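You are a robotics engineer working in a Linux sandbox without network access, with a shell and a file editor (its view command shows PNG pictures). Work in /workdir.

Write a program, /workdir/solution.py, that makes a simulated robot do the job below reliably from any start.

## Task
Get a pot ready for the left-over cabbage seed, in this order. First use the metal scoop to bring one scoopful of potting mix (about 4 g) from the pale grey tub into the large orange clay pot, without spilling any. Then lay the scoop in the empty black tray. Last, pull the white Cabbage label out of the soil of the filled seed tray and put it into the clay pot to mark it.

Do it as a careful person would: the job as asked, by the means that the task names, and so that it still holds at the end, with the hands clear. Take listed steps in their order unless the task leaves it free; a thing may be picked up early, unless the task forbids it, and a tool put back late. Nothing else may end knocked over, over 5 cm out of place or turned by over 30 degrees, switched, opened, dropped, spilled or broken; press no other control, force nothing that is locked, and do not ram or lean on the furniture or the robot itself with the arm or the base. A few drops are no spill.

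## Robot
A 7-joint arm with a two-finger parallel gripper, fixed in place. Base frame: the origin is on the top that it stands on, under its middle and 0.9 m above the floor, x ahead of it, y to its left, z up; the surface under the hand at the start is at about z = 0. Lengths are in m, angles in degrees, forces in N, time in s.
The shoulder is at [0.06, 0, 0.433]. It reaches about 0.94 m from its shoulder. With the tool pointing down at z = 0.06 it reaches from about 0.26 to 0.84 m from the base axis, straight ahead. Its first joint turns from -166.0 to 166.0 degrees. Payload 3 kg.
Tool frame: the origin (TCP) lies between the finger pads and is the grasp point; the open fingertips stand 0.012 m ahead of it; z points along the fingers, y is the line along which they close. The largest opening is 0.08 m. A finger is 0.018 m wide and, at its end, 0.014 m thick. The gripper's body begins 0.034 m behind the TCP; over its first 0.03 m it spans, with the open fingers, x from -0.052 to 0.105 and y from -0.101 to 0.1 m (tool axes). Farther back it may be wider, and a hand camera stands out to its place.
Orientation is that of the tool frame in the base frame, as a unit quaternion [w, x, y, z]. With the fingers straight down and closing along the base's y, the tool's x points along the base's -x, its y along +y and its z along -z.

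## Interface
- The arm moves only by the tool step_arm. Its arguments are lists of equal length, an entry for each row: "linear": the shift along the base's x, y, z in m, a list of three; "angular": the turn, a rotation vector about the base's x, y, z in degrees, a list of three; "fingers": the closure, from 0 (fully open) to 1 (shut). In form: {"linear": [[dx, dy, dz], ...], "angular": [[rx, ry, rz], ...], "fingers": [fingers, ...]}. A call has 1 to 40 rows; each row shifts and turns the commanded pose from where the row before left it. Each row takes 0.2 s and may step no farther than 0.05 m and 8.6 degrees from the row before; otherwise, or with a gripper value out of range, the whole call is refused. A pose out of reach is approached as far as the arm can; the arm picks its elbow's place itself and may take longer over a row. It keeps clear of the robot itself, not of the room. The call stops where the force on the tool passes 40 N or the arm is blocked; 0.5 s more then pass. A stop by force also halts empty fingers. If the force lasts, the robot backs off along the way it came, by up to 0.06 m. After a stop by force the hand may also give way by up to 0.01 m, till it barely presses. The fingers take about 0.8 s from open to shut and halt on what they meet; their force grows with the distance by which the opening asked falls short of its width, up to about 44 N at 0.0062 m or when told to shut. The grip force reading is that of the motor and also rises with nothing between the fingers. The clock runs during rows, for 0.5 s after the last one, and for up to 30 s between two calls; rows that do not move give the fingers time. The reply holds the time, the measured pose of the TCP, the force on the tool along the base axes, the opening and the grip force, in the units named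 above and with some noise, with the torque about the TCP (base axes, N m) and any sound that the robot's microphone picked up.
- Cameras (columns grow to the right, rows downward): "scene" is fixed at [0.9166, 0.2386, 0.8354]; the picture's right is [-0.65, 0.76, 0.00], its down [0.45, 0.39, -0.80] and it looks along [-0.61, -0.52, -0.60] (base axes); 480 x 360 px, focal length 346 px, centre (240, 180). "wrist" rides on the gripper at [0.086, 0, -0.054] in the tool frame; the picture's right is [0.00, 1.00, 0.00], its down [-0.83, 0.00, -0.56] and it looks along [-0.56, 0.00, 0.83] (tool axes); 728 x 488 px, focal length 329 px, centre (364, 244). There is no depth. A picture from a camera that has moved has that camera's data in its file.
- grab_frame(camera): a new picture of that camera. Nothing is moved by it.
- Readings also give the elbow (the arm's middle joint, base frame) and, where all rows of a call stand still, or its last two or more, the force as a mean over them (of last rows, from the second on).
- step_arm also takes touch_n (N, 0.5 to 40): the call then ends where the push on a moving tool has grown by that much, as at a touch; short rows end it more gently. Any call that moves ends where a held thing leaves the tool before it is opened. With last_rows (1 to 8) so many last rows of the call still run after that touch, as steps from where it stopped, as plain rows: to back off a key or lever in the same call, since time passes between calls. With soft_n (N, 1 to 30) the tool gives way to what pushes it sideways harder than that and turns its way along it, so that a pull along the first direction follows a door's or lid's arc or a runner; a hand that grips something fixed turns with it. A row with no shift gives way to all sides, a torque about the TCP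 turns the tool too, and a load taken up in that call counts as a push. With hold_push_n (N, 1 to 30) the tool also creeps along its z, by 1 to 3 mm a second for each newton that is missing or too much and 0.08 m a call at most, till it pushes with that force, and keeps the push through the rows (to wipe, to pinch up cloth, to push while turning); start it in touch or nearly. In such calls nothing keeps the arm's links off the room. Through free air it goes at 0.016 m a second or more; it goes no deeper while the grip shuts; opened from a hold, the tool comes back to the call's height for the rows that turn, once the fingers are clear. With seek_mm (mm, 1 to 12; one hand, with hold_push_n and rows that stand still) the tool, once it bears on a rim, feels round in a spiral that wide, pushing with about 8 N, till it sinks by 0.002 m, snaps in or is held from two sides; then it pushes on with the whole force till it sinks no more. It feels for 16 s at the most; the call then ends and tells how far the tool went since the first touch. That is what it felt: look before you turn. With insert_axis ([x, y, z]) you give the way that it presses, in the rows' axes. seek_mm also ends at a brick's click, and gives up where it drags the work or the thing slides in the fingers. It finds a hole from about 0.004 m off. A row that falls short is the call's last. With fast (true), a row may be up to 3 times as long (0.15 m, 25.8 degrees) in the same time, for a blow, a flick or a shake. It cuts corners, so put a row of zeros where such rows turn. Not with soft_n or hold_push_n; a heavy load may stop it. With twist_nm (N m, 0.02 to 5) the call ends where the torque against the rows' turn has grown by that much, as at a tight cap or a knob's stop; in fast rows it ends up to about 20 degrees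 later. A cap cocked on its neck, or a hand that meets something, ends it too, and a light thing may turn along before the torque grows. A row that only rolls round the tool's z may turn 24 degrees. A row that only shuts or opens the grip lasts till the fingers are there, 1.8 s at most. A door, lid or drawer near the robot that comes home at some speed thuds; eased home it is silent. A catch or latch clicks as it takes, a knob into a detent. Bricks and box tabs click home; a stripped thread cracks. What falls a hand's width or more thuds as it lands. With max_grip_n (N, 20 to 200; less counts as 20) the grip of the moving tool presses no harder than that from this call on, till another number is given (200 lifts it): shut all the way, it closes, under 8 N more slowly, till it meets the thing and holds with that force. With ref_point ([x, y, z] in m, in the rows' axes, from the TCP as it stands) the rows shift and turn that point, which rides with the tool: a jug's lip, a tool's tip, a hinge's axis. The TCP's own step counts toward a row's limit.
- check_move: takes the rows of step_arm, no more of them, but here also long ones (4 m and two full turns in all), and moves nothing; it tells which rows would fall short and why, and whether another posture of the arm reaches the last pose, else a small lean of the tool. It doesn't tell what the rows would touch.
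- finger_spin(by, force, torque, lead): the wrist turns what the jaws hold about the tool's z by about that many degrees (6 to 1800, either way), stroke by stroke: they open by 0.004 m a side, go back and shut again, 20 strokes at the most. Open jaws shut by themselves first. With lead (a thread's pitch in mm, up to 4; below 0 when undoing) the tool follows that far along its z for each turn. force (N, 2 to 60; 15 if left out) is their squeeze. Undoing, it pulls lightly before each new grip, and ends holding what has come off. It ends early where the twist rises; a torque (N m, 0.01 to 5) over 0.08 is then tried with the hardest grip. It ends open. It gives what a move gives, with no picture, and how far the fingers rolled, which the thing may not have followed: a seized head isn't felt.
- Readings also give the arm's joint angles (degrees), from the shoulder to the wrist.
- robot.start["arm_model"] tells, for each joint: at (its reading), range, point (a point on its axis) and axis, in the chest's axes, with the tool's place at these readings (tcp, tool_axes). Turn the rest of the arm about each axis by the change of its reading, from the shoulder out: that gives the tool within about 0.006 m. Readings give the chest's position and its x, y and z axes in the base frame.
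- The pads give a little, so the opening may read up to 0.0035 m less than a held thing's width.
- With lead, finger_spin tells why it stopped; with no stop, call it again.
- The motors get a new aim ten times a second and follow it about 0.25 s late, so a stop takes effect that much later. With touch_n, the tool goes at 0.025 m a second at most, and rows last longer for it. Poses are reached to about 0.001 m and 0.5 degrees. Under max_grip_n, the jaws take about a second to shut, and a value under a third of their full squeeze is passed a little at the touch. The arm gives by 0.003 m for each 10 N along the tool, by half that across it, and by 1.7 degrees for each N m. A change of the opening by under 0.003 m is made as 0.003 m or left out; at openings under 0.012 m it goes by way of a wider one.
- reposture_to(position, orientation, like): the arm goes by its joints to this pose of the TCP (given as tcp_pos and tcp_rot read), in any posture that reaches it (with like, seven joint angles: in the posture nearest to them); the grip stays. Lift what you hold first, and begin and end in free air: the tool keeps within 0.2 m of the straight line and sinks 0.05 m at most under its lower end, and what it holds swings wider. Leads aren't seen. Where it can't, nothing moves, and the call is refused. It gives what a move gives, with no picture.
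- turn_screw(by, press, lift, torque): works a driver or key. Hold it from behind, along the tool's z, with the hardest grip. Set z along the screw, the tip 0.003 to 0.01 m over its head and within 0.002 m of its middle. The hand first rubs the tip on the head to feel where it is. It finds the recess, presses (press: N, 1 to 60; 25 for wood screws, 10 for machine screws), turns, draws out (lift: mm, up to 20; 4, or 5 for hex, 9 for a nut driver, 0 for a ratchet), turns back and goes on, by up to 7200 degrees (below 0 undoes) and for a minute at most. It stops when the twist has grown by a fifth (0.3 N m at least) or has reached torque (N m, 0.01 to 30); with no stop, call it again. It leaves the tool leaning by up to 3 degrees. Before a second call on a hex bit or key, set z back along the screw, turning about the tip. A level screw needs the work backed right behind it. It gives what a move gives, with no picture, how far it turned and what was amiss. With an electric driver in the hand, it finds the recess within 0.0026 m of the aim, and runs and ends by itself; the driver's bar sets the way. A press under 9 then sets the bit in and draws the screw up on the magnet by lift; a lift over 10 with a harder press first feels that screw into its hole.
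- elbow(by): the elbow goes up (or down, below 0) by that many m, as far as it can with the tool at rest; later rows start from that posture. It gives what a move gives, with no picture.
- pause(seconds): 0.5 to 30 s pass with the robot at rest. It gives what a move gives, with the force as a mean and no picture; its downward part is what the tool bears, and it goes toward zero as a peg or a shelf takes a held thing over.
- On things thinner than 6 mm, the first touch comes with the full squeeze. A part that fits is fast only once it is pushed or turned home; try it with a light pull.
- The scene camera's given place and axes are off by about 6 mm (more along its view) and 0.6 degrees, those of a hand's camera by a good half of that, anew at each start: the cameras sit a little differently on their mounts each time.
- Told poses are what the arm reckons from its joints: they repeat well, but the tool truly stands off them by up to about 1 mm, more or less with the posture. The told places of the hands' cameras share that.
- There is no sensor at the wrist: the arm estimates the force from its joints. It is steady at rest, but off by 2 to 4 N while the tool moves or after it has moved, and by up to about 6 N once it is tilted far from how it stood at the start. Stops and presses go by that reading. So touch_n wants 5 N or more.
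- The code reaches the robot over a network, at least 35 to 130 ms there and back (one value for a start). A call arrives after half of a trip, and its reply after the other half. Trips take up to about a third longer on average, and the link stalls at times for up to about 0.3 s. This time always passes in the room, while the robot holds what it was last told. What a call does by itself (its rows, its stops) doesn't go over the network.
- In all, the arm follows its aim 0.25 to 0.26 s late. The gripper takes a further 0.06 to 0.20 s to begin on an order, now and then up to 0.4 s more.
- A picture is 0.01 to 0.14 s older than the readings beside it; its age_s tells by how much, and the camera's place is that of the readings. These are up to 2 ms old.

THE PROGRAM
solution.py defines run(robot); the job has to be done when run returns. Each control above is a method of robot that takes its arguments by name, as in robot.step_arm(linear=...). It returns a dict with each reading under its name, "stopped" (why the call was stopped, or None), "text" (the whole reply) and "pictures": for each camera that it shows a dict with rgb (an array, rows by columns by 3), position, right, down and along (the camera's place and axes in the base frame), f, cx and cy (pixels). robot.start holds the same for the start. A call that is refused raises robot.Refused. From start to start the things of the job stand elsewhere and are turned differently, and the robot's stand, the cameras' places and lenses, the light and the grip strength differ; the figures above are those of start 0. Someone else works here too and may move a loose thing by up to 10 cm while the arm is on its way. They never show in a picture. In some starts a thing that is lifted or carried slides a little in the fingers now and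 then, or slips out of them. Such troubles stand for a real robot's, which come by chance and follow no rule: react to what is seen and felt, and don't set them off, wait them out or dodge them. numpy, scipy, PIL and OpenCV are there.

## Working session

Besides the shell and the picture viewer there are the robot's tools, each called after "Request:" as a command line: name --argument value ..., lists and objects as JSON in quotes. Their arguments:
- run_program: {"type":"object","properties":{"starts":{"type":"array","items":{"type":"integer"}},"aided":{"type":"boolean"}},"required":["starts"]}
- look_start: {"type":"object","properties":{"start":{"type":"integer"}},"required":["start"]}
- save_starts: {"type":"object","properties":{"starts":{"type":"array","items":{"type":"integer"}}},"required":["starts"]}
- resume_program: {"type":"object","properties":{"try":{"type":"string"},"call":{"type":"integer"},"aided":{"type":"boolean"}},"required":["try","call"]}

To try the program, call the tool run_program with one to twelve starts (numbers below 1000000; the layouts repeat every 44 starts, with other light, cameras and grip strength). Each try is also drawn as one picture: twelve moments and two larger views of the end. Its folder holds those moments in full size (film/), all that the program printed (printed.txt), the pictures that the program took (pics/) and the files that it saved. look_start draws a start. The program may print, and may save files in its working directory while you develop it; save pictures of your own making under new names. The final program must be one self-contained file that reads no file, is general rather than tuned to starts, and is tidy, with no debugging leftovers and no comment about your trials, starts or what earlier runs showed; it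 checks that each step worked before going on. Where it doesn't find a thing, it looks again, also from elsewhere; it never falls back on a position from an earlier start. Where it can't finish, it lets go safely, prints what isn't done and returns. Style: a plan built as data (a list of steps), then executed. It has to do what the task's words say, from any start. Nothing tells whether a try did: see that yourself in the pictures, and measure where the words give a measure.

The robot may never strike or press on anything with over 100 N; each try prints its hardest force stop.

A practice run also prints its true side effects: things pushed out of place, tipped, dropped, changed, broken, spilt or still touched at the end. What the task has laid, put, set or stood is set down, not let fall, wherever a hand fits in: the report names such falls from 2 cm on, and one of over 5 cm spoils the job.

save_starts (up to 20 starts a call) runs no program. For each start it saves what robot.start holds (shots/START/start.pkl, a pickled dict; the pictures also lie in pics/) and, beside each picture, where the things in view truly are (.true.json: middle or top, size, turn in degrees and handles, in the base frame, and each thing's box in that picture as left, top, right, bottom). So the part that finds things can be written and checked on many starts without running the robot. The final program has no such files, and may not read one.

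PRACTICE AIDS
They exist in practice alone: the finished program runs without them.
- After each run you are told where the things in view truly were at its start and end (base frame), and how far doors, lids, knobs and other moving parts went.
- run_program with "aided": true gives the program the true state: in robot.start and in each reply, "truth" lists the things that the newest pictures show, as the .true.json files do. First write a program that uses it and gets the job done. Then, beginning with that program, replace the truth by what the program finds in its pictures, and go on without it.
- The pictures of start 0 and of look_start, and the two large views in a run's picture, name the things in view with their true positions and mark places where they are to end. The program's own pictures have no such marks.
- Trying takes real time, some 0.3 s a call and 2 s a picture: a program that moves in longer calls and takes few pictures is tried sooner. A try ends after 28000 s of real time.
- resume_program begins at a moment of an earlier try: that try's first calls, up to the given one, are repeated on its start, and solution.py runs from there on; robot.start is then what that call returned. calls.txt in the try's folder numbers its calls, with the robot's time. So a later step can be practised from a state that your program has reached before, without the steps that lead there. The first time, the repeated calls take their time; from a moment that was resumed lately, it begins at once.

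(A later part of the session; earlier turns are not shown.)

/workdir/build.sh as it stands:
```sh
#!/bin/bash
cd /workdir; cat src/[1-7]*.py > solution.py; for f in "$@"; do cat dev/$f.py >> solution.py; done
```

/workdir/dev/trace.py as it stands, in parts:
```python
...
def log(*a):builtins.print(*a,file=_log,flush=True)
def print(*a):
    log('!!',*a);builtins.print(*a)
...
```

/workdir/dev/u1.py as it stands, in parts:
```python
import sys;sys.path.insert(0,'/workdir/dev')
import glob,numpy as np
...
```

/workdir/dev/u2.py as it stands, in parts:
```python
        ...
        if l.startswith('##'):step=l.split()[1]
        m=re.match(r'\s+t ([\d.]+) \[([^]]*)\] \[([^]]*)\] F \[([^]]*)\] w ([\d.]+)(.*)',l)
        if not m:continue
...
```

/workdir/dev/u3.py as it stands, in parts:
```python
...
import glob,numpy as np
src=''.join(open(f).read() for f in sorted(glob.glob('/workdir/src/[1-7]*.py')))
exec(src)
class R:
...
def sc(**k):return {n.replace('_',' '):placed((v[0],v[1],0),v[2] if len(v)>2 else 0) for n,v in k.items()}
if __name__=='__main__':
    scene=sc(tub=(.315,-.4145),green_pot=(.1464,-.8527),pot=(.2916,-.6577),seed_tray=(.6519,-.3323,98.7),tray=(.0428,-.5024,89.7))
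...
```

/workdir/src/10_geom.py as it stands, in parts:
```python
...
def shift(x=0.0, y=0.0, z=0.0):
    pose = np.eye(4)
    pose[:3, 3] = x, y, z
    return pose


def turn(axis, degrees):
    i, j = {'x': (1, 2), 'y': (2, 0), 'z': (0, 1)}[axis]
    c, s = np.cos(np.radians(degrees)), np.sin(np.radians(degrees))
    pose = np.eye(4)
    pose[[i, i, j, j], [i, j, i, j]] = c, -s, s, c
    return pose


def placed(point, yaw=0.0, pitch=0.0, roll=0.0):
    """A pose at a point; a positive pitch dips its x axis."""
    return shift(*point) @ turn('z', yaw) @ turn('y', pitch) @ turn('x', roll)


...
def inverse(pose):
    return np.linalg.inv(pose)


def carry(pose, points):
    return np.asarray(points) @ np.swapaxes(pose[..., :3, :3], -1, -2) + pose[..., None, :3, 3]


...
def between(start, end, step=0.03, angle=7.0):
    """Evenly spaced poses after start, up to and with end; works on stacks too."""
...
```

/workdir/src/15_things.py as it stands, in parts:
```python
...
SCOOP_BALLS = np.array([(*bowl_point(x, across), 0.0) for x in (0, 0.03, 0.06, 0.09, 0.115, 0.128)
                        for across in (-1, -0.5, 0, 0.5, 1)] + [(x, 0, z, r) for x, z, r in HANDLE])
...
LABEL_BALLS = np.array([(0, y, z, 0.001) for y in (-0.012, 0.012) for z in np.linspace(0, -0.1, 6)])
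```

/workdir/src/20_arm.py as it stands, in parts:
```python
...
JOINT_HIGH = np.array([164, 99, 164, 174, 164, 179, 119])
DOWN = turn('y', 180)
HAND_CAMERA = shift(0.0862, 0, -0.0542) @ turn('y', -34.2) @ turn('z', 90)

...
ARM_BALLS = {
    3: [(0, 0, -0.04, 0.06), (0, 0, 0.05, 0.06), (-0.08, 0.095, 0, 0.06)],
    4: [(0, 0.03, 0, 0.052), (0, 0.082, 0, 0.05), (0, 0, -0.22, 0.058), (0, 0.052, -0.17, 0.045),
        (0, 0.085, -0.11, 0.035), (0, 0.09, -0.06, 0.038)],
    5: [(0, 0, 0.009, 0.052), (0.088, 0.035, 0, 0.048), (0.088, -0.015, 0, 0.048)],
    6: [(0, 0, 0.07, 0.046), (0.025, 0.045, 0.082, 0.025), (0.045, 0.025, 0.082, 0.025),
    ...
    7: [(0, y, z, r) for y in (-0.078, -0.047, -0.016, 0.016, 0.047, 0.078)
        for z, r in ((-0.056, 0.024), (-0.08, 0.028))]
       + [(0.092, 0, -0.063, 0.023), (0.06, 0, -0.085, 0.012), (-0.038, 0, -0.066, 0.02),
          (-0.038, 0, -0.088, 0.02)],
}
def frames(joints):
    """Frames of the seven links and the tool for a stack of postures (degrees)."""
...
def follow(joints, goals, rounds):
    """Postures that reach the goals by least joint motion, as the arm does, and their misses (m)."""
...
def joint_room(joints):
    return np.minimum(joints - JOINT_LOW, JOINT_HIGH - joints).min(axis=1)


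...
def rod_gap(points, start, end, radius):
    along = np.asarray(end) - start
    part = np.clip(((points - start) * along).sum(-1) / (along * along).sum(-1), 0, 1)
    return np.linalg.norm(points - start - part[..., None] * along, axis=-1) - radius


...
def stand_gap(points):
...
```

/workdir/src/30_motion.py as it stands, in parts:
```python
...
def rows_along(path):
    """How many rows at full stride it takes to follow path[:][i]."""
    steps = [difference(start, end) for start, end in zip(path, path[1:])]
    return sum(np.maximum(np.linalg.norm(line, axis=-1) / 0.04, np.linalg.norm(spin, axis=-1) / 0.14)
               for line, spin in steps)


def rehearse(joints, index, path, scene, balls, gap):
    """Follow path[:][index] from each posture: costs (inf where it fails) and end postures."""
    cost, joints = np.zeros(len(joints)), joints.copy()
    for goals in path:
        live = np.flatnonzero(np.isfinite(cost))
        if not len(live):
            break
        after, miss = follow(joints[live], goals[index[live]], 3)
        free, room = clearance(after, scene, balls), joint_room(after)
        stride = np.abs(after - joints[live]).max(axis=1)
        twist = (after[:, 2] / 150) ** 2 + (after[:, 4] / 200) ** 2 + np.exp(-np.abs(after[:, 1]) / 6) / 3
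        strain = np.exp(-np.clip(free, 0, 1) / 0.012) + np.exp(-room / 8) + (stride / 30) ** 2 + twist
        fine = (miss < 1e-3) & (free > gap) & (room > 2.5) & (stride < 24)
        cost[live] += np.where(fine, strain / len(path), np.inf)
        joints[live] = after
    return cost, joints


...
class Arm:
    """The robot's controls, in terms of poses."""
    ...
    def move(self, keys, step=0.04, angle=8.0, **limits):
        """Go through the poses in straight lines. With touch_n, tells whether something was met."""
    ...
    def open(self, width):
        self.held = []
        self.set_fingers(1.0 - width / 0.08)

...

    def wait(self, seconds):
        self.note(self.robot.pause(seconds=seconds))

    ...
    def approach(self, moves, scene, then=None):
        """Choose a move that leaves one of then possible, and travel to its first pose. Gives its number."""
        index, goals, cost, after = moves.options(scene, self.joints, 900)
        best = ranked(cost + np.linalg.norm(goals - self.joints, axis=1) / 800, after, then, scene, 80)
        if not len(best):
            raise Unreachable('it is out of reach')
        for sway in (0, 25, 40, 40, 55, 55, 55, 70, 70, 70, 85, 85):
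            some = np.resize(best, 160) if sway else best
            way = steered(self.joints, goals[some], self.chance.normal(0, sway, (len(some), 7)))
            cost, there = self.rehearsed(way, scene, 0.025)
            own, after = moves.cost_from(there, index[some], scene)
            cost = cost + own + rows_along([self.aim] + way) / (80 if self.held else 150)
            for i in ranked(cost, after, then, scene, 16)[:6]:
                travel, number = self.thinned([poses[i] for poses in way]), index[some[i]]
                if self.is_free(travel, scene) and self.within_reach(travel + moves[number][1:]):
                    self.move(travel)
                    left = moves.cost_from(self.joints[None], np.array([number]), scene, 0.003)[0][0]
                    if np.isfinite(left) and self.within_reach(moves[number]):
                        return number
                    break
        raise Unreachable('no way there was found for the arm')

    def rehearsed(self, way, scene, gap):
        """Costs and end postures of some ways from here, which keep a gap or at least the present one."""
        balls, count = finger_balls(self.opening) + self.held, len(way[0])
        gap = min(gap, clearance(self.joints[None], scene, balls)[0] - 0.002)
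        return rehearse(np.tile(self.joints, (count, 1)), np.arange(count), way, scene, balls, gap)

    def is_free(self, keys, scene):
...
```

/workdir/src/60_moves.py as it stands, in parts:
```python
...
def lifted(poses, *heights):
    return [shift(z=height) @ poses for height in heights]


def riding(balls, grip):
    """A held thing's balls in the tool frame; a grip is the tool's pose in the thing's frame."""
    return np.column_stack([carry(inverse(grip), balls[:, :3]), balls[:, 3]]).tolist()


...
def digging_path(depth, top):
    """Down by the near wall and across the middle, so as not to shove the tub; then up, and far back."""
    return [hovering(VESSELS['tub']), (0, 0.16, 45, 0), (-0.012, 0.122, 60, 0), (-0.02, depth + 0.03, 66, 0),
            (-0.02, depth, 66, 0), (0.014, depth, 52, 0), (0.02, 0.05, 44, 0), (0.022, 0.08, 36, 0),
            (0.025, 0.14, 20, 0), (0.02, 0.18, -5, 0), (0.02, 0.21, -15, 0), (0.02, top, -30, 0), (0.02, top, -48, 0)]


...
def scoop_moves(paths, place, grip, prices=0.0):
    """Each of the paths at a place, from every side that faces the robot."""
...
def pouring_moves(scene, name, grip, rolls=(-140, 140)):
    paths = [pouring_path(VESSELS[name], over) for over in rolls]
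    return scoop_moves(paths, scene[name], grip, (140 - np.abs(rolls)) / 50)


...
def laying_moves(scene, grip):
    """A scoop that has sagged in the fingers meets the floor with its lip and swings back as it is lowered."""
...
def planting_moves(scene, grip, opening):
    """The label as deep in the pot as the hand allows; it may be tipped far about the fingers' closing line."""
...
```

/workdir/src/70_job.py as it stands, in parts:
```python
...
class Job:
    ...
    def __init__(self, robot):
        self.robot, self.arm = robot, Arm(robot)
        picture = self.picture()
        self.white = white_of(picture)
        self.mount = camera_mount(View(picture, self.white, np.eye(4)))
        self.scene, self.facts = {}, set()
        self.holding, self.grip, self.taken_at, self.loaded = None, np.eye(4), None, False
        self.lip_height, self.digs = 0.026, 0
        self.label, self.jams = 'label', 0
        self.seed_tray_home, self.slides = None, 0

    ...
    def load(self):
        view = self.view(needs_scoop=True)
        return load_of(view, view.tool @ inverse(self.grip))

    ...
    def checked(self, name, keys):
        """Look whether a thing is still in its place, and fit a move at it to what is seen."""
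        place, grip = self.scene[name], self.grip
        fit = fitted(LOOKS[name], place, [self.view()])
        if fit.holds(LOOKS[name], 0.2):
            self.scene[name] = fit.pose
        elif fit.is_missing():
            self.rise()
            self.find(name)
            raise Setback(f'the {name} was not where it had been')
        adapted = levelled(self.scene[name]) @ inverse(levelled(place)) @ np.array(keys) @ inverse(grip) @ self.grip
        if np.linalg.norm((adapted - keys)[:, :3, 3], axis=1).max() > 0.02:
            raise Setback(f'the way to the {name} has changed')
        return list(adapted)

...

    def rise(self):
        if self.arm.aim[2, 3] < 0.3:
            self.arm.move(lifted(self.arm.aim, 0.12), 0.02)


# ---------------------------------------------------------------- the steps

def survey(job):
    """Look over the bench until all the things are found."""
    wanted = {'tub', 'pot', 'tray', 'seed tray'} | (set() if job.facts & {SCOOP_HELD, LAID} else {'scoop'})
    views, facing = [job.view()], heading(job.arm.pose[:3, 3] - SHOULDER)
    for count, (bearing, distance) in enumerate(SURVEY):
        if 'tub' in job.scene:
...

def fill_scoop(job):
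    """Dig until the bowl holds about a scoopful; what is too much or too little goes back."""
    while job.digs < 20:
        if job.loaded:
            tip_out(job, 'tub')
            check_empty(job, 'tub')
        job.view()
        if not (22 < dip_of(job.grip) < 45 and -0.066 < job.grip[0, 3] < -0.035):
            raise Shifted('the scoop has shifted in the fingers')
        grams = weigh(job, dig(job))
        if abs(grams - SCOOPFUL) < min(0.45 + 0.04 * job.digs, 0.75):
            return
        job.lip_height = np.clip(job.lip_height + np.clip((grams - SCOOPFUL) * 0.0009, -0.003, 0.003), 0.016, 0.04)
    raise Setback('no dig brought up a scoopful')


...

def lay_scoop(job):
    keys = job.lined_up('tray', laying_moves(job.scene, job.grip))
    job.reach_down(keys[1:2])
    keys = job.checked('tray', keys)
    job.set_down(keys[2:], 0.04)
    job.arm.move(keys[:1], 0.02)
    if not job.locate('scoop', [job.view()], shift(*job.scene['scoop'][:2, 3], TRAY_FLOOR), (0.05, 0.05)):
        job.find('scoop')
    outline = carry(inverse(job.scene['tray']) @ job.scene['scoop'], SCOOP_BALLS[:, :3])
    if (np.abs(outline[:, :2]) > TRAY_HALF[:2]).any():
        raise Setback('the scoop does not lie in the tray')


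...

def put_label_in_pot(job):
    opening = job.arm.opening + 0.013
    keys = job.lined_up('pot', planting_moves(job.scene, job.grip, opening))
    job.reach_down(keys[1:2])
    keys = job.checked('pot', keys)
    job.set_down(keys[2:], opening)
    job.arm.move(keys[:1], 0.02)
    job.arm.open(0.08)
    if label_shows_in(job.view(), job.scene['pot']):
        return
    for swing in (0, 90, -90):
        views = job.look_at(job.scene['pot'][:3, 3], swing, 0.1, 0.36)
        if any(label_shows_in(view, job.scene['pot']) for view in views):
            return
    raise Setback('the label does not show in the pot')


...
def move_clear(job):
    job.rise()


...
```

```bash
cd /workdir && cp -r src dev/src_v2 && python3 - <<'E'
def sub(p,a,b):
    s=open(p).read();assert s.count(a)==1,(p,a,s.count(a));open(p,'w').write(s.replace(a,b))
sub('src/20_arm.py',"""        for z, r in ((-0.056, 0.024), (-0.08, 0.028))]
""","""        for z, r in ((-0.056, 0.024), (-0.08, 0.028))]
       + [(x, y, -0.04, 0.007) for x in (-0.011, 0.011) for y in (-0.094, 0.094)]
""")
p='src/30_motion.py'
sub(p,"""def rehearse(joints, index, path, scene, balls, gap):""","""def straying(way):
    \"\"\"How far way[:][i] leads from the straight line between its ends.\"\"\"
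    points = np.array(way)[..., :3, 3]
    return rod_gap(points, points[0], points[-1] + 1e-6, 0).max(axis=0)


def rehearse(joints, index, path, scene, balls, gap, least_room=JOINT_ROOM):""")
sub(p,"(room > 2.5)","(room > least_room)")
sub('src/20_arm.py',"DOWN = turn('y', 180)\n","JOINT_ROOM = 2.5  # degrees to keep from those limits\nDOWN = turn('y', 180)\n")
sub(p,"""        return rehearse(np.tile(self.joints, (count, 1)), np.arange(count), way, scene, balls, gap)
""","""        room = min(JOINT_ROOM, joint_room(self.joints[None])[0] - 0.5)
        return rehearse(np.tile(self.joints, (count, 1)), np.arange(count), way, scene, balls, gap, room)
""")
sub(p,"""which keep a gap or at least the present one.""","""which keep their margins or at least the present ones.""")
sub(p,"""            cost = cost + own + rows_along([self.aim] + way) / (80 if self.held else 150)
""","""            cost = cost + own + rows_along([self.aim] + way) / (80 if self.held else 150)
            if self.held:
                stray = straying(way)
                cost = np.where(stray < 0.12 + sway / 300, cost + 3 * stray, np.inf)
""")
sub(p,"""    def wait(self, seconds):""","""    def rise(self):
        \"\"\"Lift a low hand, as far as that leaves the joints some room.\"\"\"
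        joints, way = self.joints[None], []
        for pose in between(self.aim, shift(z=0.12) @ self.aim, 0.02):
            joints = follow(joints, pose[None], 3)[0]
            if joint_room(joints)[0] < JOINT_ROOM and way:
                break
            way.append(pose)
        if self.aim[2, 3] < 0.3:
            self.move(way)

    def wait(self, seconds):""")
p='src/70_job.py'
sub(p,"""
    def rise(self):
        if self.arm.aim[2, 3] < 0.3:
            self.arm.move(lifted(self.arm.aim, 0.12), 0.02)
""","")
s=open(p).read().replace('self.rise()','self.arm.rise()').replace('job.rise()','job.arm.rise()').replace('= 0.026, 0\n','= 0.027, 0\n');open(p,'w').write(s)
E
grep -n 'rise\|0.027' src/*; cat > dev/u4.py <<'E'
"""offline: carry moves from logged postures"""
import sys;sys.path.insert(0,'/workdir/dev')
import os,re,time,glob,numpy as np
from multiprocessing import Pool
t=open('/workdir/dev/u3.py').read().split("if __name__")[0].replace('/workdir/src/',os.environ.get('SRC','/workdir/src')+'/');exec(t)
def cases(pat):
  for f in sorted(glob.glob(pat)):
    scene={};J=None;hand=None;w=0;last=''
    for l in open(f):
        m=re.match(r'\s+t ([\d.]+) \[([^]]*)\] \[([^]]*)\] F \[([^]]*)\] w ([\d.]+)',l)
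        if m:J=eval(m[3]);w=float(m[5]);tt=m[1]
        m=re.match(r' (found|fitted|hand) ?([a-z ]*) \[(\S+) (\S+) (\S+) y(\S+) p(\S+) r(\S+)\] e(\S+) t(\S+) s(\S+)',l)
        if m:
            v=list(map(float,m.groups()[2:]));P=placed(v[:3],*v[3:6])
            if m[1]=='hand':hand=inverse(P)@frames(np.array([J]))[0,7]
            elif v[6]>.42 and v[6]+v[7]>1.15 and v[8]>.5:scene[m[2]]=P
        if l.startswith('##') and J:
            n=l.split()[1]
            yield f[5:-8],n,last,tt,J,w,hand,dict(scene)
            last=n
def work(c):
    run,n,last,tt,J,w,grip,scene=c
    r=R(J,w);a=Arm(r);t=time.time()
    try:
        if n=='dig':
            a.held=riding(SCOOP_BALLS,grip)
            a.approach(scoop_moves([digging_path(.027,top) for top in (0.28,0.34)],scene['tub'],grip),scene,pouring_moves(scene,'pot',grip))
        elif n=='lay_scoop':
            a.held=riding(SCOOP_BALLS,grip);a.approach(laying_moves(scene,grip),scene)
        elif n=='put_label_in_pot':
            grip=inverse(scene['label'])@shift(z=-.08)@a.pose
            a.held=riding(LABEL_BALLS,grip);a.approach(planting_moves(scene,grip,.014),scene)
    except Unreachable as e:return run,n,tt,str(e)
    P=np.array(r.trace)[:,:3,3]
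    return run,n,tt,len(P),rod_gap(P,P[0],P[-1]+1e-6,0).max(),P[:,2].max(),time.time()-t
if __name__=='__main__':
    C=[c for p in('runs/02[34]*/log.txt','runs/03[256]*/log.txt') for c in cases(p) if (c[1] in('lay_scoop','put_label_in_pot') or c[1]=='dig' and c[2]=='fill_scoop')]
    C=[c for c in C if 'label' in c[7] or c[1]!='put_label_in_pot']
    res=Pool(os.cpu_count()).map(work,C,1)
    for n in('dig','lay_scoop','put_label_in_pot'):
        ok=np.array([r[3:] for r in res if r[1]==n and len(r)>4])
        print(n,len(ok),'rows,stray,top,cpu: median',np.median(ok,0).round(2),'p90',np.percentile(ok,90,0).round(2),'max',ok.max(0).round(2))
    print([r for r in res if len(r)==4])
E
nproc; export OMP_NUM_THREADS=1 OPENBLAS_NUM_THREADS=1; time SRC=/workdir/dev/src_v2 timeout 280 python3 dev/u4.py; time timeout 280 python3 dev/u4.py
```

```text
src/30_motion.py:183:    def rise(self):
src/70_job.py:23:        self.lip_height, self.digs = 0.027, 0
src/70_job.py:114:            self.arm.rise()
src/70_job.py:398:    job.arm.rise()
src/70_job.py:415:    job.arm.rise()
src/70_job.py:430:    job.arm.rise()
2
dig 46 rows,stray,top,cpu: median [21.5   0.11  0.23  3.23] p90 [27.    0.19  0.33  3.59] max [51.    0.48  0.59  5.32]
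lay_scoop 41 rows,stray,top,cpu: median [25.    0.1   0.23  0.4 ] p90 [54.    0.46  0.56  0.51] max [72.    0.56  0.72  0.7 ]
put_label_in_pot 47 rows,stray,top,cpu: median [15.    0.03  0.3   0.92] p90 [20.    0.04  0.42  1.24] max [6.20e+01 5.00e-02 5.40e-01 1.56e+00]
[]
dig 46 rows,stray,top,cpu: median [19.    0.07  0.2   3.64] p90 [26.    0.11  0.25  4.18] max [42.    0.21  0.35  4.25]
lay_scoop 40 rows,stray,top,cpu: median [25.    0.09  0.21  0.48] p90 [56.3   0.18  0.34  0.59] max [80.    0.3   0.48  2.02]
put_label_in_pot 47 rows,stray,top,cpu: median [15.    0.02  0.3   1.11] p90 [19.4   0.03  0.42  1.43] max [6.20e+01 5.00e-02 5.40e-01 1.82e+00]
[('024_start25', 'lay_scoop', '723.3', 'no way there was found for the arm')]
real	1m46.369s
user	3m29.485s
sys	0m0.606s

real	2m2.014s
user	3m59.543s
sys	0m0.926s
```

```bash
cd /workdir && python3 - <<'E'
import re
p='src/30_motion.py';s=open(p).read()
a=s.index("    def rise(self):");b=s.index("    def wait(self")
s=s[:a]+'''    def rise(self):
        """Lift a low hand, as far as that leaves the joints some room."""
        if self.aim[2, 3] > 0.3:
            return
        joints, top = self.joints[None], self.aim
        for pose in between(self.aim, shift(z=0.12) @ self.aim, 0.02):
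            joints = follow(joints, pose[None], 3)[0]
            if joint_room(joints)[0] < JOINT_ROOM:
                break
            top = pose
        self.move([top], 0.02)

'''+s[b:]
open(p,'w').write(s)
E
export OMP_NUM_THREADS=1 OPENBLAS_NUM_THREADS=1; time python3 dev/u5.py | tail -1
```

```text
53 []
real	0m11.226s
user	0m21.504s
sys	0m0.184s
```

```bash
cd /workdir && head -60 runs/034_start34/calls.txt | tr '\n' ';' | sed 's/ s / /g'; echo; ls runs/034_start34/pics/*.png | head -14; grep -v '^   t' runs/035_start34/log.txt | cut -c1-120 | awk '/## bring_scoop/{f=1} /## fill/{exit} f'; grep -h 'fitted scoop' runs/02[34]*/log.txt runs/03*/log.txt | awk '{print $NF}' | sort -n | awk '{a[NR]=$1}END{print NR,a[int(NR*.5)],a[int(NR*.9)],a[int(NR*.95)]}'
```

```text
1 0.1 grab_frame;2 1.4 pause;3 1.5 grab_frame;4 1.8 check_move;5 3.7 step_arm;6 3.8 check_move;7 4.9 pause;8 4.9 grab_frame;9 5.6 check_move;10 10.2 step_arm;11 10.2 check_move;12 11.3 pause;13 11.4 grab_frame;14 11.7 check_move;15 16.9 step_arm;16 16.9 check_move;17 18.0 pause;18 18.1 grab_frame;19 18.3 check_move;20 21.9 step_arm;21 22.0 check_move;22 23.0 pause;23 23.1 grab_frame;24 31.6 check_move;25 35.8 step_arm;26 35.9 check_move;27 36.9 pause;28 37.0 grab_frame;29 39.1 check_move;30 42.3 step_arm;31 42.4 check_move;32 43.4 pause;33 43.5 grab_frame;34 45.0 step_arm;35 48.7 step_arm;36 50.1 step_arm;37 56.3 step_arm;38 58.1 step_arm;39 59.5 step_arm;40 59.7 check_move;41 61.2 step_arm;42 61.3 check_move;43 62.4 pause;44 62.4 grab_frame;45 63.0 check_move;46 68.8 step_arm;47 68.9 check_move;48 70.0 pause;49 70.0 grab_frame;50 70.9 step_arm;51 73.7 step_arm;52 75.5 step_arm;53 75.7 check_move;54 79.3 step_arm;55 79.3 check_move;56 80.4 pause;57 80.5 grab_frame;58 81.2 check_move;59 84.6 step_arm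;60 84.6 check_move;
runs/034_start34/pics/000_scene.png
runs/034_start34/pics/000_wrist.png
runs/034_start34/pics/001_wrist.png
runs/034_start34/pics/003_wrist.png
runs/034_start34/pics/008_wrist.png
runs/034_start34/pics/015_wrist.png
runs/034_start34/pics/021_wrist.png
runs/034_start34/pics/027_wrist.png
runs/034_start34/pics/034_wrist.png
runs/034_start34/pics/040_wrist.png
runs/034_start34/pics/054_wrist.png
runs/034_start34/pics/060_wrist.png
runs/034_start34/pics/069_wrist.png
runs/034_start34/pics/076_wrist.png
## bring_scoop_into_reach  t 23.0 lip 0.0260
PIC 7
 found scoop [0.1007 -0.2331 0.0246 y0.9 p0.1 r-9.0] e0.67 t0.90 s1.00
## fetch_scoop  t 36.8 lip 0.0260
## slide scoop t 36.8 lip 0.0260
PIC 8
 fitted scoop [0.1031 -0.2317 0.0246 y-0.5 p0.0 r-11.1] e0.68 t0.98 s0.97 moved 2.8
PIC 9
 found scoop [0.2137 -0.2301 0.0246 y-4.6 p0.1 r11.6] e0.72 t0.98 s1.00
## fetch_scoop  t 62.2 lip 0.0260
PIC 10
 fitted scoop [0.2150 -0.2305 0.0246 y-4.0 p0.1 r10.8] e0.76 t0.97 s0.52 moved 1.4
PIC 11
 fitted scoop [0.2162 -0.2304 0.0246 y-4.0 p0.1 r9.3] e0.73 t0.93 s0.35 moved 1.2
PIC 12
 found scoop [0.3308 -0.0463 0.0246 y-100.3 p0.0 r9.2] e0.72 t0.85 s1.00
## take_scoop  t 91.5 lip 0.0260
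PIC 13
 fitted scoop [0.3319 -0.0477 0.0246 y-98.7 p0.1 r5.2] e0.63 t0.98 s1.00 moved 1.8
PIC 14
 fitted scoop [0.3313 -0.0474 0.0246 y-99.3 p0.1 r8.6] e0.62 t0.97 s0.99 moved 0.7
177 0.7 2.8 3.5
```

```bash
cd /workdir && sed -n 60,110p runs/034_start34/calls.txt | tr '\n' ';' | sed 's/ s / /g'; echo; python3 - <<'E'
import glob,json,numpy as np
exec(''.join(open(f).read() for f in sorted(glob.glob('/workdir/src/[1-7]*.py'))))
C=np.array([(x,y,-0.034) for x in(-.016,.016) for y in(-.1,.1)])
for f in sorted(glob.glob('runs/034_start34/pics/*_wrist.json'))[9:22]:
    d=json.load(open(f));T=shift(*d['position']);T[:3,:3]=np.column_stack([d[a] for a in('right','down','along')]);T=T@inverse(HAND_CAMERA)
    b=np.array(ARM_BALLS[7]);low=shift(z=-.04)@T
    print(f[-14:],T[:3,3].round(3),'corner if 4 cm lower %.4f'%carry(low,C)[:,2].min(),'stand %.4f'%(stand_gap(carry(low,b[:,:3]))-b[:,3]).min())
E
```

```text
60 84.6 check_move;61 85.7 pause;62 85.8 grab_frame;63 86.6 step_arm;64 90.0 step_arm;65 91.1 pause;66 91.1 grab_frame;67 93.4 step_arm;68 94.5 step_arm;69 96.3 step_arm;70 97.4 pause;71 97.4 grab_frame;72 100.9 check_move;73 106.1 step_arm;74 106.2 check_move;75 107.3 pause;76 107.3 grab_frame;77 109.8 step_arm;78 110.9 pause;79 111.0 grab_frame;80 112.7 step_arm;81 117.8 step_arm;82 122.0 step_arm;83 123.2 step_arm;84 124.4 pause;85 124.4 grab_frame;86 126.1 step_arm;87 127.2 pause;88 127.2 grab_frame;89 128.9 step_arm;90 129.9 pause;91 130.0 grab_frame;92 131.7 step_arm;93 132.8 pause;94 132.8 grab_frame;95 134.5 step_arm;96 135.6 pause;97 135.6 grab_frame;98 137.3 step_arm;99 138.4 pause;100 138.4 grab_frame;101 139.9 step_arm;102 140.2 check_move;103 141.2 step_arm;104 142.2 pause;105 142.3 grab_frame;106 145.4 step_arm;107 146.4 pause;108 146.5 grab_frame;109 150.6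 step_arm;110 155.0 step_arm;
054_wrist.json [ 0.345 -0.327  0.231] corner if 4 cm lower 0.2043 stand 0.3003
060_wrist.json [ 0.247 -0.247  0.136] corner if 4 cm lower 0.0720 stand 0.0657
069_wrist.json [ 0.349 -0.333  0.237] corner if 4 cm lower 0.1924 stand 0.2874
076_wrist.json [ 0.248 -0.246  0.137] corner if 4 cm lower 0.0719 stand 0.0667
081_wrist.json [ 0.249 -0.246  0.067] corner if 4 cm lower 0.0019 stand 0.0555
087_wrist.json [ 0.249 -0.246  0.136] corner if 4 cm lower 0.0712 stand 0.0670
093_wrist.json [ 0.13  -0.527  0.163] corner if 4 cm lower 0.1088 stand 0.3456
096_wrist.json [ 0.155 -0.51   0.286] corner if 4 cm lower 0.2711 stand 0.3451
104_wrist.json [ 0.109 -0.543  0.206] corner if 4 cm lower 0.1398 stand 0.3673
107_wrist.json [ 0.109 -0.543  0.206] corner if 4 cm lower 0.1395 stand 0.3674
111_wrist.json [ 0.109 -0.543  0.206] corner if 4 cm lower 0.1397 stand 0.3673
114_wrist.json [ 0.108 -0.543  0.206] corner if 4 cm lower 0.1403 stand 0.3674
117_wrist.json [ 0.108 -0.543  0.206] corner if 4 cm lower 0.1402 stand 0.3674
```

```bash
cd /workdir && ./build.sh trace && python3 -c "import solution" && awk 'length>120' src/*
```

```text
(no output)
```

Request:
run_program --starts '[146,236,371,880,925,970,1015,1060,1105,1150,1195,1240]'

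```text
start 146: the program ran to its end; ended at 346 s after 251 calls; force stops 0; side effects: none; picture: runs/037_start146/film.png
truly, at the start (base frame, m): potting scoop middle [0.23, -0.043, 0.021], turned -117.0 degrees; potting mix tub middle [0.556, -0.253, 0.056], turned 140.0 degrees; clay plant pot middle [0.799, -0.482, 0.07], turned 2.0 degrees; spare flat middle [0.382, -0.467, 0.029], turned -45.0 degrees; cabbage label middle [0.917, -0.018, 0.09], turned -36.0 degrees; cabbage cell insert middle [0.698, 0.083, 0.043], turned -36.0 degrees; cabbage seed tray middle [0.698, 0.083, 0.029], turned -36.0 degrees
truly, at the end (base frame, m): potting scoop middle [0.315, -0.408, 0.025], turned -45.0 degrees; potting mix tub middle [0.556, -0.253, 0.056], turned 140.0 degrees; clay plant pot middle [0.799, -0.479, 0.07], turned 5.0 degrees; spare flat middle [0.382, -0.467, 0.029], turned -45.0 degrees; cabbage label middle [0.798, -0.477, 0.034], turned 135.0 degrees; green plant pot middle [0.707, -0.636, 0.044], turned -45.0 degrees
truly, parts that move: wand valve turns from 0 (shut) to 90 (open) degrees: -0 at the start, -0 to -0 on the way, -0 at the end
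(w 3.5 h 27) (w 3.5 h 26) (w 3.8 h 26) Done.

start 236: the program ran to its end; ended at 245 s after 175 calls; force stops 0; side effects: none; picture: runs/037_start236/film.png
truly, at the start (base frame, m): potting scoop middle [0.35, -0.113, 0.021], turned -135.0 degrees; potting mix tub middle [0.315, -0.414, 0.056], turned -155.0 degrees; clay plant pot middle [0.29, -0.654, 0.07], turned -98.0 degrees; spare flat middle [0.04, -0.5, 0.029], turned -90.0 degrees; cabbage label middle [0.735, -0.562, 0.09], turned -81.0 degrees
truly, at the end (base frame, m): potting scoop middle [0.034, -0.408, 0.025], turned -90.0 degrees; potting mix tub middle [0.315, -0.414, 0.056], turned -155.0 degrees; clay plant pot middle [0.29, -0.654, 0.07], turned -98.0 degrees; spare flat middle [0.04, -0.5, 0.029], turned -90.0 degrees; cabbage label middle [0.289, -0.651, 0.035], turned 68.0 degrees; green plant pot middle [0.15, -0.85, 0.044], turned -90.0 degrees
take_scoop: it slipped out of the fingers
(w 4.2 h 27) Done.

start 371: the program ran to its end; ended at 349 s after 238 calls; force stops 0; side effects: none; picture: runs/037_start371/film.png
truly, at the start (base frame, m): potting scoop middle [0.264, -0.03, 0.021], turned 98.0 degrees; potting mix tub middle [0.612, 0.21, 0.056], turned -98.0 degrees; clay plant pot middle [0.928, 0.204, 0.07], turned -45.0 degrees; spare flat middle [0.65, -0.11, 0.029], turned 0.0 degrees; cabbage label middle [0.712, 0.585, 0.09], turned 9.0 degrees
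truly, at the end (base frame, m): potting scoop middle [0.653, -0.075, 0.025], turned -165.0 degrees; potting mix tub middle [0.612, 0.21, 0.056], turned -98.0 degrees; clay plant pot middle [0.928, 0.204, 0.07], turned -45.0 degrees; spare flat middle [0.65, -0.11, 0.029], turned 0.0 degrees; cabbage label middle [0.778, 0.511, 0.006], turned 67.0 degrees; cabbage cell insert middle [0.459, 0.48, 0.043], turned 9.0 degrees; cabbage seed tray middle [0.465, 0.485, 0.029], turned 9.0 degrees
truly, parts that move: wand valve turns from 0 (shut) to 90 (open) degrees: -0 at the start, -0 to -0 on the way, -0 at the end
(w 2.1 h 27) (w 4.1 h 25) put_label_in_pot: the arm fell short of its aim
put_label_in_pot: no way there was found for the arm
put_label_in_pot: no way there was found for the arm
put_label_in_pot: the arm fell short of its aim
put_label_in_pot: the arm fell short of its aim
put_label_in_pot: the arm fell short of its aim
put_label_in_pot: the arm fell short of its aim
put_label_in_pot: the arm fell short of its aim
Not done: label in the pot, seed tray in its place, hand clear

start 880: the program ran to its end; ended at 495 s after 333 calls; force stops 0; side effects: none; picture: runs/037_start880/film.png
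truly, at the start (base frame, m): potting scoop middle [0.328, 0.006, 0.021], turned 102.0 degrees; potting mix tub middle [0.397, -0.303, 0.056], turned -98.0 degrees; clay plant pot middle [0.376, -0.776, 0.07], turned 163.0 degrees; spare flat middle [0.09, -0.45, 0.029], turned -90.0 degrees; cabbage label middle [0.785, -0.512, 0.09], turned -81.0 degrees
truly, at the end (base frame, m): potting scoop middle [0.083, -0.409, 0.025], turned -90.0 degrees; potting mix tub middle [0.397, -0.303, 0.056], turned -98.0 degrees; clay plant pot middle [0.376, -0.776, 0.07], turned 163.0 degrees; spare flat middle [0.09, -0.45, 0.029], turned -90.0 degrees; cabbage label middle [0.375, -0.788, 0.037], turned -37.0 degrees; green plant pot middle [0.2, -0.8, 0.044], turned -90.0 degrees
truly, parts that move: wand valve turns from 0 (shut) to 90 (open) degrees: -0 at the start, -0 to -0 on the way, -0 at the end
(w 3.1 h 27) (w 2.7 h 26) (w 2.1 h 25) (w 2.6 h 23) (w 4.5 h 22) Done.

start 925: the program ran to its end; ended at 563 s after 369 calls; force stops 0; side effects: none; picture: runs/037_start925/film.png
truly, at the start (base frame, m): potting scoop middle [0.211, 0.186, 0.021], turned -139.0 degrees; potting mix tub middle [0.579, 0.231, 0.056], turned 104.0 degrees; clay plant pot middle [0.901, 0.241, 0.07], turned -89.0 degrees; spare flat middle [0.6, -0.06, 0.029], turned 0.0 degrees; cabbage label middle [0.662, 0.635, 0.09], turned 9.0 degrees
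truly, at the end (base frame, m): potting scoop middle [0.365, 0.205, 0.021], turned 168.0 degrees; potting mix tub middle [0.581, 0.227, 0.056], turned 104.0 degrees; clay plant pot middle [0.901, 0.241, 0.07], turned -89.0 degrees; spare flat middle [0.6, -0.06, 0.029], turned 0.0 degrees; cabbage label middle [0.662, 0.635, 0.09], turned 9.0 degrees; cabbage cell insert middle [0.435, 0.552, 0.043], turned 9.0 degrees; cabbage seed tray middle [0.435, 0.552, 0.029], turned 9.0 degrees
take_scoop: it slipped out of the fingers
(w 7.6 h 27) (w 2.2 h 30) (w 3.0 h 28) (w 5.9 h 27) (w 4.8 h 29) (w 6.2 h 30) fill_scoop: the arm fell short of its aim
fill_scoop: the arm fell short of its aim
fill_scoop: the arm fell short of its aim
fill_scoop: the arm fell short of its aim
fill_scoop: the arm fell short of its aim
fill_scoop: the arm fell short of its aim
fill_scoop: the arm fell short of its aim
fill_scoop: the arm fell short of its aim
fill_scoop: the arm fell short of its aim
fill_scoop: the arm fell short of its aim
fill_scoop: the arm fell short of its aim
fill_scoop: the arm fell short of its aim
Not done: scoop filled, mix in the pot, scoop empty, scoop in the tray, label within reach, label in hand, label in the pot, seed tray in its place, hand clear

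start 970: the program ran to its end; ended at 654 s after 478 calls; force stops 0; side effects: none; picture: runs/037_start970/film.png
truly, at the start (base frame, m): potting scoop middle [0.328, 0.262, 0.021], turned -38.0 degrees; potting mix tub middle [0.637, 0.194, 0.056], turned -14.0 degrees; clay plant pot middle [0.839, 0.257, 0.07], turned -78.0 degrees; spare flat middle [0.6, -0.06, 0.029], turned 0.0 degrees; cabbage label middle [0.662, 0.635, 0.09], turned 9.0 degrees
truly, at the end (base frame, m): potting scoop middle [0.515, -0.035, 0.025], turned -15.0 degrees; potting mix tub middle [0.637, 0.194, 0.056], turned -13.0 degrees; clay plant pot middle [0.839, 0.257, 0.07], turned -78.0 degrees; spare flat middle [0.6, -0.06, 0.029], turned 0.0 degrees; cabbage label middle [0.845, 0.258, 0.039], turned 83.0 degrees; green plant pot middle [0.95, 0.05, 0.044], turned 0.0 degrees
truly, parts that move: wand valve turns from 0 (shut) to 90 (open) degrees: -0 at the start, -0 to -0 on the way, -0 at the end
(w 6.2 h 27) (w 4.9 h 29) (w 2.9 h 30) (w 3.3 h 28) (w 5.7 h 28) fill_scoop: the scoop has shifted in the fingers
(w 3.2 h 29) (w 4.4 h 28) Done.

start 1015: the program ran to its end; ended at 598 s after 447 calls; force stops 0; side effects: none; picture: runs/037_start1015/film.png
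truly, at the start (base frame, m): potting scoop middle [0.289, 0.227, 0.021], turned 14.0 degrees; potting mix tub middle [0.593, 0.194, 0.056], turned 90.0 degrees; clay plant pot middle [0.813, 0.267, 0.07], turned 2.0 degrees; spare flat middle [0.6, -0.06, 0.029], turned 0.0 degrees; cabbage label middle [0.662, 0.635, 0.09], turned 9.0 degrees
truly, at the end (base frame, m): potting scoop middle [0.508, -0.064, 0.025], turned 0.0 degrees; potting mix tub middle [0.593, 0.194, 0.056], turned 90.0 degrees; clay plant pot middle [0.813, 0.267, 0.07], turned 2.0 degrees; spare flat middle [0.6, -0.06, 0.029], turned 0.0 degrees; cabbage label middle [0.81, 0.266, 0.034], turned 154.0 degrees; cabbage cell insert middle [0.438, 0.554, 0.043], turned 9.0 degrees
take_scoop: it slipped out of the fingers
(w 2.9 h 27) (w 3.4 h 26) (w 3.5 h 25) (w 5.0 h 25) (w 3.9 h 26) pull_label: the label is wedged in the soil
Done.

start 1060: the program ran to its end; ended at 732 s after 524 calls; force stops 0; side effects: none; picture: runs/037_start1060/film.png
truly, at the start (base frame, m): potting scoop middle [0.317, 0.277, 0.021], turned -120.0 degrees; potting mix tub middle [0.5, 0.27, 0.056], turned 0.0 degrees; clay plant pot middle [0.874, 0.356, 0.07], turned 125.0 degrees; spare flat middle [0.55, -0.01, 0.029], turned 0.0 degrees; cabbage label middle [0.612, 0.685, 0.09], turned 9.0 degrees
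truly, at the end (base frame, m): potting scoop middle [0.456, -0.028, 0.025], turned 15.0 degrees; potting mix tub middle [0.5, 0.27, 0.056], turned 0.0 degrees; clay plant pot middle [0.874, 0.356, 0.07], turned 125.0 degrees; spare flat middle [0.55, -0.01, 0.029], turned 0.0 degrees; cabbage label middle [0.905, 0.376, 0.057], turned 53.0 degrees; cabbage cell insert middle [0.378, 0.603, 0.043], turned 9.0 degrees
truly, parts that move: wand valve turns from 0 (shut) to 90 (open) degrees: -0 at the start, -0 to -0 on the way, -0 at the end
(w 8.7 h 27) (w 3.5 h 30) (w 2.6 h 29) (w 3.0 h 28) (w 4.9 h 27) (w 6.0 h 28) (w 4.5 h 30) pull_label: the label is wedged in the soil
Done.

start 1105: the program ran to its end; ended at 812 s after 562 calls; force stops 0; side effects: none; picture: runs/037_start1105/film.png
truly, at the start (base frame, m): potting scoop middle [0.329, 0.274, 0.021], turned 170.0 degrees; potting mix tub middle [0.546, 0.182, 0.056], turned -7.0 degrees; clay plant pot middle [0.856, 0.268, 0.07], turned 53.0 degrees; spare flat middle [0.6, -0.06, 0.029], turned 0.0 degrees; cabbage label middle [0.662, 0.635, 0.09], turned 9.0 degrees
truly, at the end (base frame, m): potting scoop middle [0.523, -0.064, 0.025], turned 1.0 degrees; potting mix tub middle [0.546, 0.182, 0.056], turned -6.0 degrees; clay plant pot middle [0.856, 0.268, 0.07], turned 53.0 degrees; spare flat middle [0.6, -0.06, 0.029], turned 0.0 degrees; cabbage cell insert middle [0.441, 0.555, 0.043], turned 9.0 degrees
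truly, parts that move: wand valve turns from 0 (shut) to 90 (open) degrees: -0 at the start, -0 to -0 on the way, -0 at the end
(w 3.3 h 27) (w 5.5 h 26) (w 3.1 h 28) (w 2.4 h 27) (w 2.9 h 25) (w 2.9 h 24) (w 4.4 h 23) lay_scoop: it is out of reach
pull_label: the label is wedged in the soil
Done.

start 1150: the program ran to its end; ended at 610 s after 426 calls; force stops 0; side effects: none; picture: runs/037_start1150/film.png
truly, at the start (base frame, m): potting scoop middle [0.324, 0.263, 0.021], turned -40.0 degrees; potting mix tub middle [0.566, 0.229, 0.056], turned -16.0 degrees; clay plant pot middle [0.882, 0.301, 0.07], turned -6.0 degrees; spare flat middle [0.6, -0.06, 0.029], turned 0.0 degrees; cabbage label middle [0.662, 0.635, 0.09], turned 9.0 degrees; cabbage cell insert middle [0.435, 0.552, 0.043], turned 9.0 degrees; cabbage seed tray middle [0.435, 0.552, 0.029], turned 9.0 degrees
truly, at the end (base frame, m): potting scoop middle [0.513, -0.065, 0.025], turned -1.0 degrees; potting mix tub middle [0.566, 0.229, 0.056], turned -16.0 degrees; clay plant pot middle [0.879, 0.302, 0.07], turned -3.0 degrees; spare flat middle [0.6, -0.06, 0.029], turned 0.0 degrees; cabbage label middle [0.879, 0.297, 0.035], turned -172.0 degrees
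truly, parts that move: wand valve turns from 0 (shut) to 90 (open) degrees: -0 at the start, -0 to -0 on the way, -0 at the end
(w 6.7 h 27) (w 2.0 h 29) (w 2.0 h 27) (w 6.6 h 26) (w 1.1 h 28) (w 6.5 h 25) (w 4.0 h 27) Done.

start 1195: the program ran to its end; ended at 519 s after 411 calls; force stops 0; side effects: none; picture: runs/037_start1195/film.png
truly, at the start (base frame, m): potting scoop middle [0.196, 0.154, 0.021], turned 116.0 degrees; potting mix tub middle [0.576, 0.241, 0.056], turned 18.0 degrees; clay plant pot middle [0.865, 0.239, 0.07], turned 110.0 degrees; spare flat middle [0.6, -0.06, 0.029], turned 0.0 degrees; cabbage label middle [0.662, 0.635, 0.09], turned 9.0 degrees
truly, at the end (base frame, m): potting scoop middle [0.554, -0.031, 0.025], turned 15.0 degrees; potting mix tub middle [0.576, 0.241, 0.056], turned 19.0 degrees; clay plant pot middle [0.865, 0.239, 0.07], turned 110.0 degrees; spare flat middle [0.6, -0.06, 0.029], turned 0.0 degrees; cabbage label middle [0.862, 0.228, 0.034], turned -49.0 degrees; cabbage cell insert middle [0.436, 0.555, 0.043], turned 9.0 degrees
truly, parts that move: wand valve turns from 0 (shut) to 90 (open) degrees: -0 at the start, -0 to -0 on the way, -0 at the end
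bring_scoop_into_reach: it slipped out of the fingers
take_scoop: it slipped out of the fingers
take_scoop: it slipped out of the fingers
take_scoop: it slipped out of the fingers
(w 3.0 h 27) (w 3.7 h 26) pull_label: the label is wedged in the soil
Done.

start 1240: the program ran to its end; ended at 667 s after 427 calls; force stops 0; side effects: none; picture: runs/037_start1240/film.png
truly, at the start (base frame, m): potting scoop middle [0.237, 0.031, 0.021], turned 130.0 degrees; potting mix tub middle [0.394, -0.267, 0.056], turned 9.0 degrees; clay plant pot middle [0.382, -0.676, 0.07], turned -171.0 degrees; spare flat middle [0.09, -0.45, 0.029], turned -90.0 degrees; cabbage label middle [0.785, -0.512, 0.09], turned -81.0 degrees
truly, at the end (base frame, m): potting scoop middle [0.378, 0.034, 0.021], turned 105.0 degrees; potting mix tub middle [0.394, -0.268, 0.056], turned 9.0 degrees; clay plant pot middle [0.382, -0.676, 0.07], turned -171.0 degrees; spare flat middle [0.09, -0.45, 0.029], turned -90.0 degrees; late cabbage seed packet middle [0.218, 0.458, 0.001], its own corners [[0.15, 0.447, 0.003], [0.224, 0.39, 0.003], [0.285, 0.469, 0.0], [0.212, 0.526, 0.0]], 100% lying open
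bring_scoop_into_reach: the scoop was not where it had been
(w 5.3 h 27) (w 3.1 h 28) (w 1.5 h 27) (w 1.0 h 25) (w 1.4 h 22) (w 1.5 h 20) fill_scoop: the arm fell short of its aim
fill_scoop: the arm fell short of its aim
fill_scoop: the arm fell short of its aim
fill_scoop: the arm fell short of its aim
fill_scoop: the arm fell short of its aim
fill_scoop: the arm fell short of its aim
fill_scoop: the arm fell short of its aim
fill_scoop: the arm fell short of its aim
fill_scoop: the arm fell short of its aim
fill_scoop: the arm fell short of its aim
fill_scoop: the arm fell short of its aim
fill_scoop: the arm fell short of its aim
Not done: scoop filled, mix in the pot, scoop empty, scoop in the tray, label within reach, label in hand, label in the pot, seed tray in its place, hand clear
```

```bash
cd /workdir; for s in 371 925 1240; do echo "== $s"; grep -n -m1 -B9 -A12 'fell short' runs/037_start$s/log.txt | grep -v 'PIC\|load' | cut -c1-260 | sed 's/^[0-9]*[-:]//'; done
```

```text
== 371
   t 294.5 [0.9252, 0.2037, 0.2984] [5.4, 60.8, 12.5, 58.8, 3.9, 22.6, -22.3] F [2.4, -1.6, -2.6] w 0.0009  
 fitted pot [0.9312 0.2065 0.0000 y0.0 p-0.0 r0.0] e0.89 t0.96 s0.49 moved 3.1
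   t 298.9 [0.9287, 0.2053, 0.2088] [6.4, 72.9, 12.9, 50.0, 3.5, 19.5, -24.1] F [2.0, -0.5, -2.2] w 0.0009  
   t 300.0 [0.9287, 0.2054, 0.2086] [6.4, 72.9, 12.9, 50.0, 3.5, 19.4, -24.0] F [2.6, -0.7, -2.1] w 0.0009  
 fitted pot [0.9347 0.2091 0.0000 y0.0 p-0.0 r0.0] e0.45 t0.97 s0.85 moved 4.4
   t 303.9 [0.9298, 0.2082, 0.1487] [9.1, 88.3, 12.3, 29.9, 4.0, 24.0, -24.9] F [2.8, -1.7, -4.4] w 0.0009  
   t 305.3 [0.9291, 0.2075, 0.1448] [9.3, 89.7, 12.4, 27.9, 3.9, 24.5, -25.0] F [3.0, -1.7, -2.2] w 0.0009  
!! put_label_in_pot: the arm fell short of its aim
   t 306.1 [0.9292, 0.2075, 0.1451] [9.3, 89.7, 12.4, 27.9, 3.9, 24.6, -25.0] F [3.1, -1.7, -2.3] w 0.0009  
## put_label_in_pot  t 306.1 lip 0.0252
!! put_label_in_pot: no way there was found for the arm
   t 309.8 [0.9292, 0.2075, 0.1451] [9.3, 89.7, 12.4, 27.9, 3.9, 24.6, -25.0] F [3.1, -1.8, -2.3] w 0.0009  
## put_label_in_pot  t 309.8 lip 0.0252
!! put_label_in_pot: no way there was found for the arm
   t 313.6 [0.9292, 0.2075, 0.1451] [9.3, 89.7, 12.4, 27.9, 3.9, 24.6, -25.0] F [3.1, -1.7, -2.4] w 0.0009  
## put_label_in_pot  t 313.6 lip 0.0252
   t 321.2 [0.9313, 0.1938, 0.3479] [2.8, 57.6, 15.4, 59.0, 6.0, 23.7, 2.3] F [3.3, 0.2, -2.2] w 0.0009  
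!! put_label_in_pot: the arm fell short of its aim
## put_label_in_pot  t 321.2 lip 0.0252
   t 323.2 [0.9261, 0.1961, 0.3334] [16.7, 56.0, -5.9, 63.6, 3.0, 17.7, 33.5] F [2.2, -1.0, -3.0] w 0.0009  
== 925
 hand [0.5625 0.2915 0.1691 y-66.6 p-9.4 r-0.2] e0.90 t0.98 s0.75 grip [-0.049 -0.     0.001] dip 30.7
 fitted tub [0.5812 0.2274 0.0000 y0.0 p-0.0 r0.0] e0.75 t0.95 s0.54 moved 0.9
   t 463.2 [0.5249, 0.3766, 0.1918] [58.1, 38.9, -10.9, 101.4, -33.3, 63.8, -42.6] F [2.3, 0.1, -0.8] w 0.0213  
   t 464.4 [0.5251, 0.3767, 0.1918] [58.2, 38.9, -11.0, 101.4, -33.3, 63.8, -42.5] F [2.0, 0.2, -0.8] w 0.0213  
 hand [0.5446 0.3339 0.1758 y-66.8 p18.6 r0.4] e0.92 t0.98 s0.75 grip [-0.0489 -0.0001  0.0009] dip 30.6
 fitted tub [0.5812 0.2277 0.0000 y0.0 p-0.0 r0.0] e0.73 t0.95 s0.36 moved 0.3
   t 468.7 [0.5533, 0.3142, 0.2307] [36.7, 31.1, -1.1, 103.1, -12.0, 65.0, -94.2] F [1.4, 0.1, -1.9] w 0.0213  
   t 473.1 [0.5551, 0.3124, 0.2287] [42.8, 53.4, 6.8, 77.1, -48.0, 108.1, -183.1] F [2.6, 0.0, -0.3] w 0.0213  
!! fill_scoop: the arm fell short of its aim
   t 475.1 [0.5545, 0.3126, 0.3484] [42.8, 42.1, 7.5, 79.3, -49.0, 114.7, -189.7] F [2.7, -0.6, -1.4] w 0.0213  
## fill_scoop  t 475.1 lip 0.0314
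## tip_out tub t 475.1 lip 0.0314
   t 481.9 [0.5431, 0.3339, 0.1596] [59.7, 53.1, -10.3, 90.8, -48.8, 84.3, -34.3] F [1.8, -2.2, 1.0] w 0.0213  
   t 483.1 [0.5431, 0.3339, 0.1598] [59.7, 53.0, -10.3, 90.9, -48.8, 84.3, -34.4] F [1.9, -2.2, 0.9] w 0.0213  
 hand [0.5637 0.2889 0.1677 y-66.6 p-9.7 r0.1] e0.95 t0.98 s0.75 grip [-0.0491 -0.0001  0.0012] dip 30.8
 fitted tub [0.5812 0.2277 0.0000 y0.0 p-0.0 r0.0] e0.75 t0.96 s0.53 moved 0.1
   t 486.3 [0.5249, 0.375, 0.1903] [50.3, 38.4, -2.1, 101.0, -38.3, 66.1, -39.9] F [2.8, -1.7, -2.1] w 0.0213  
   t 487.4 [0.5249, 0.375, 0.1903] [50.3, 38.4, -2.1, 101.0, -38.3, 66.1, -39.9] F [2.6, -1.4, -2.0] w 0.0213  
 hand [0.5438 0.3322 0.1740 y-67.0 p19.1 r-0.2] e0.84 t0.98 s0.75 grip [-0.0489 -0.      0.0008] dip 30.5
== 1240
 hand [0.4454 -0.2387 0.1747 y-144.2 p-9.8 r0.4] e0.91 t0.98 s0.74 grip [-0.0494 -0.0001  0.0021] dip 29.7
 fitted tub [0.3947 -0.2684 0.0000 y0.0 p-0.0 r0.0] e0.81 t0.96 s0.46 moved 2.1
   t 501.5 [0.5234, -0.1807, 0.1996] [6.9, 30.0, -19.0, 116.8, -23.3, 66.1, -32.0] F [0.5, -0.5, 0.1] w 0.0212  
   t 502.6 [0.5233, -0.1808, 0.1996] [6.9, 30.0, -19.0, 116.7, -23.3, 66.1, -32.0] F [0.5, -0.4, 0.5] w 0.0212  
 hand [0.4860 -0.2096 0.1833 y-143.8 p18.6 r0.4] e0.92 t0.98 s0.74 grip [-0.049  -0.0003  0.0011] dip 29.1
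 fitted tub [0.3956 -0.2677 0.0000 y0.0 p-0.0 r0.0] e0.81 t0.96 s0.53 moved 1.1
   t 506.8 [0.4693, -0.2211, 0.2379] [-10.5, 14.7, -15.4, 129.0, -5.1, 57.2, -82.4] F [0.5, -1.0, -0.7] w 0.0212  
   t 511.1 [0.4673, -0.2231, 0.236] [-13.3, 38.0, -2.3, 101.6, -28.1, 101.9, -171.7] F [2.5, -0.1, 2.9] w 0.0212  
!! fill_scoop: the arm fell short of its aim
   t 513.1 [0.4675, -0.2231, 0.3558] [-12.7, 26.5, -2.1, 101.3, -29.7, 112.6, -176.9] F [1.2, 0.0, 2.7] w 0.0212  
## fill_scoop  t 513.1 lip 0.0173
## tip_out tub t 513.1 lip 0.0173
   t 519.6 [0.4872, -0.2059, 0.1671] [10.2, 46.9, -20.1, 105.7, -31.1, 86.5, -28.3] F [1.3, 0.7, 2.3] w 0.0212  
   t 520.7 [0.4872, -0.2059, 0.1672] [10.2, 46.8, -20.1, 105.7, -31.1, 86.5, -28.3] F [1.3, 0.7, 2.1] w 0.0212  
 hand [0.4480 -0.2363 0.1753 y-143.4 p-10.3 r-0.3] e0.93 t0.98 s0.74 grip [-0.0493 -0.0002  0.0016] dip 29.4
 fitted tub [0.3950 -0.2681 0.0000 y0.0 p-0.0 r0.0] e0.77 t0.96 s0.47 moved 0.6
   t 524.0 [0.5235, -0.1795, 0.1993] [5.3, 29.9, -17.0, 116.5, -24.7, 66.8, -30.7] F [0.6, 0.0, 1.0] w 0.0212  
   t 525.1 [0.5235, -0.1795, 0.1992] [5.3, 30.0, -17.0, 116.5, -24.7, 66.9, -30.7] F [0.5, 0.2, 1.1] w 0.0212  
 hand [0.4864 -0.2087 0.1833 y-143.6 p18.3 r0.7] e0.84 t0.98 s0.74 grip [-0.049  -0.0003  0.001 ] dip 28.9
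```

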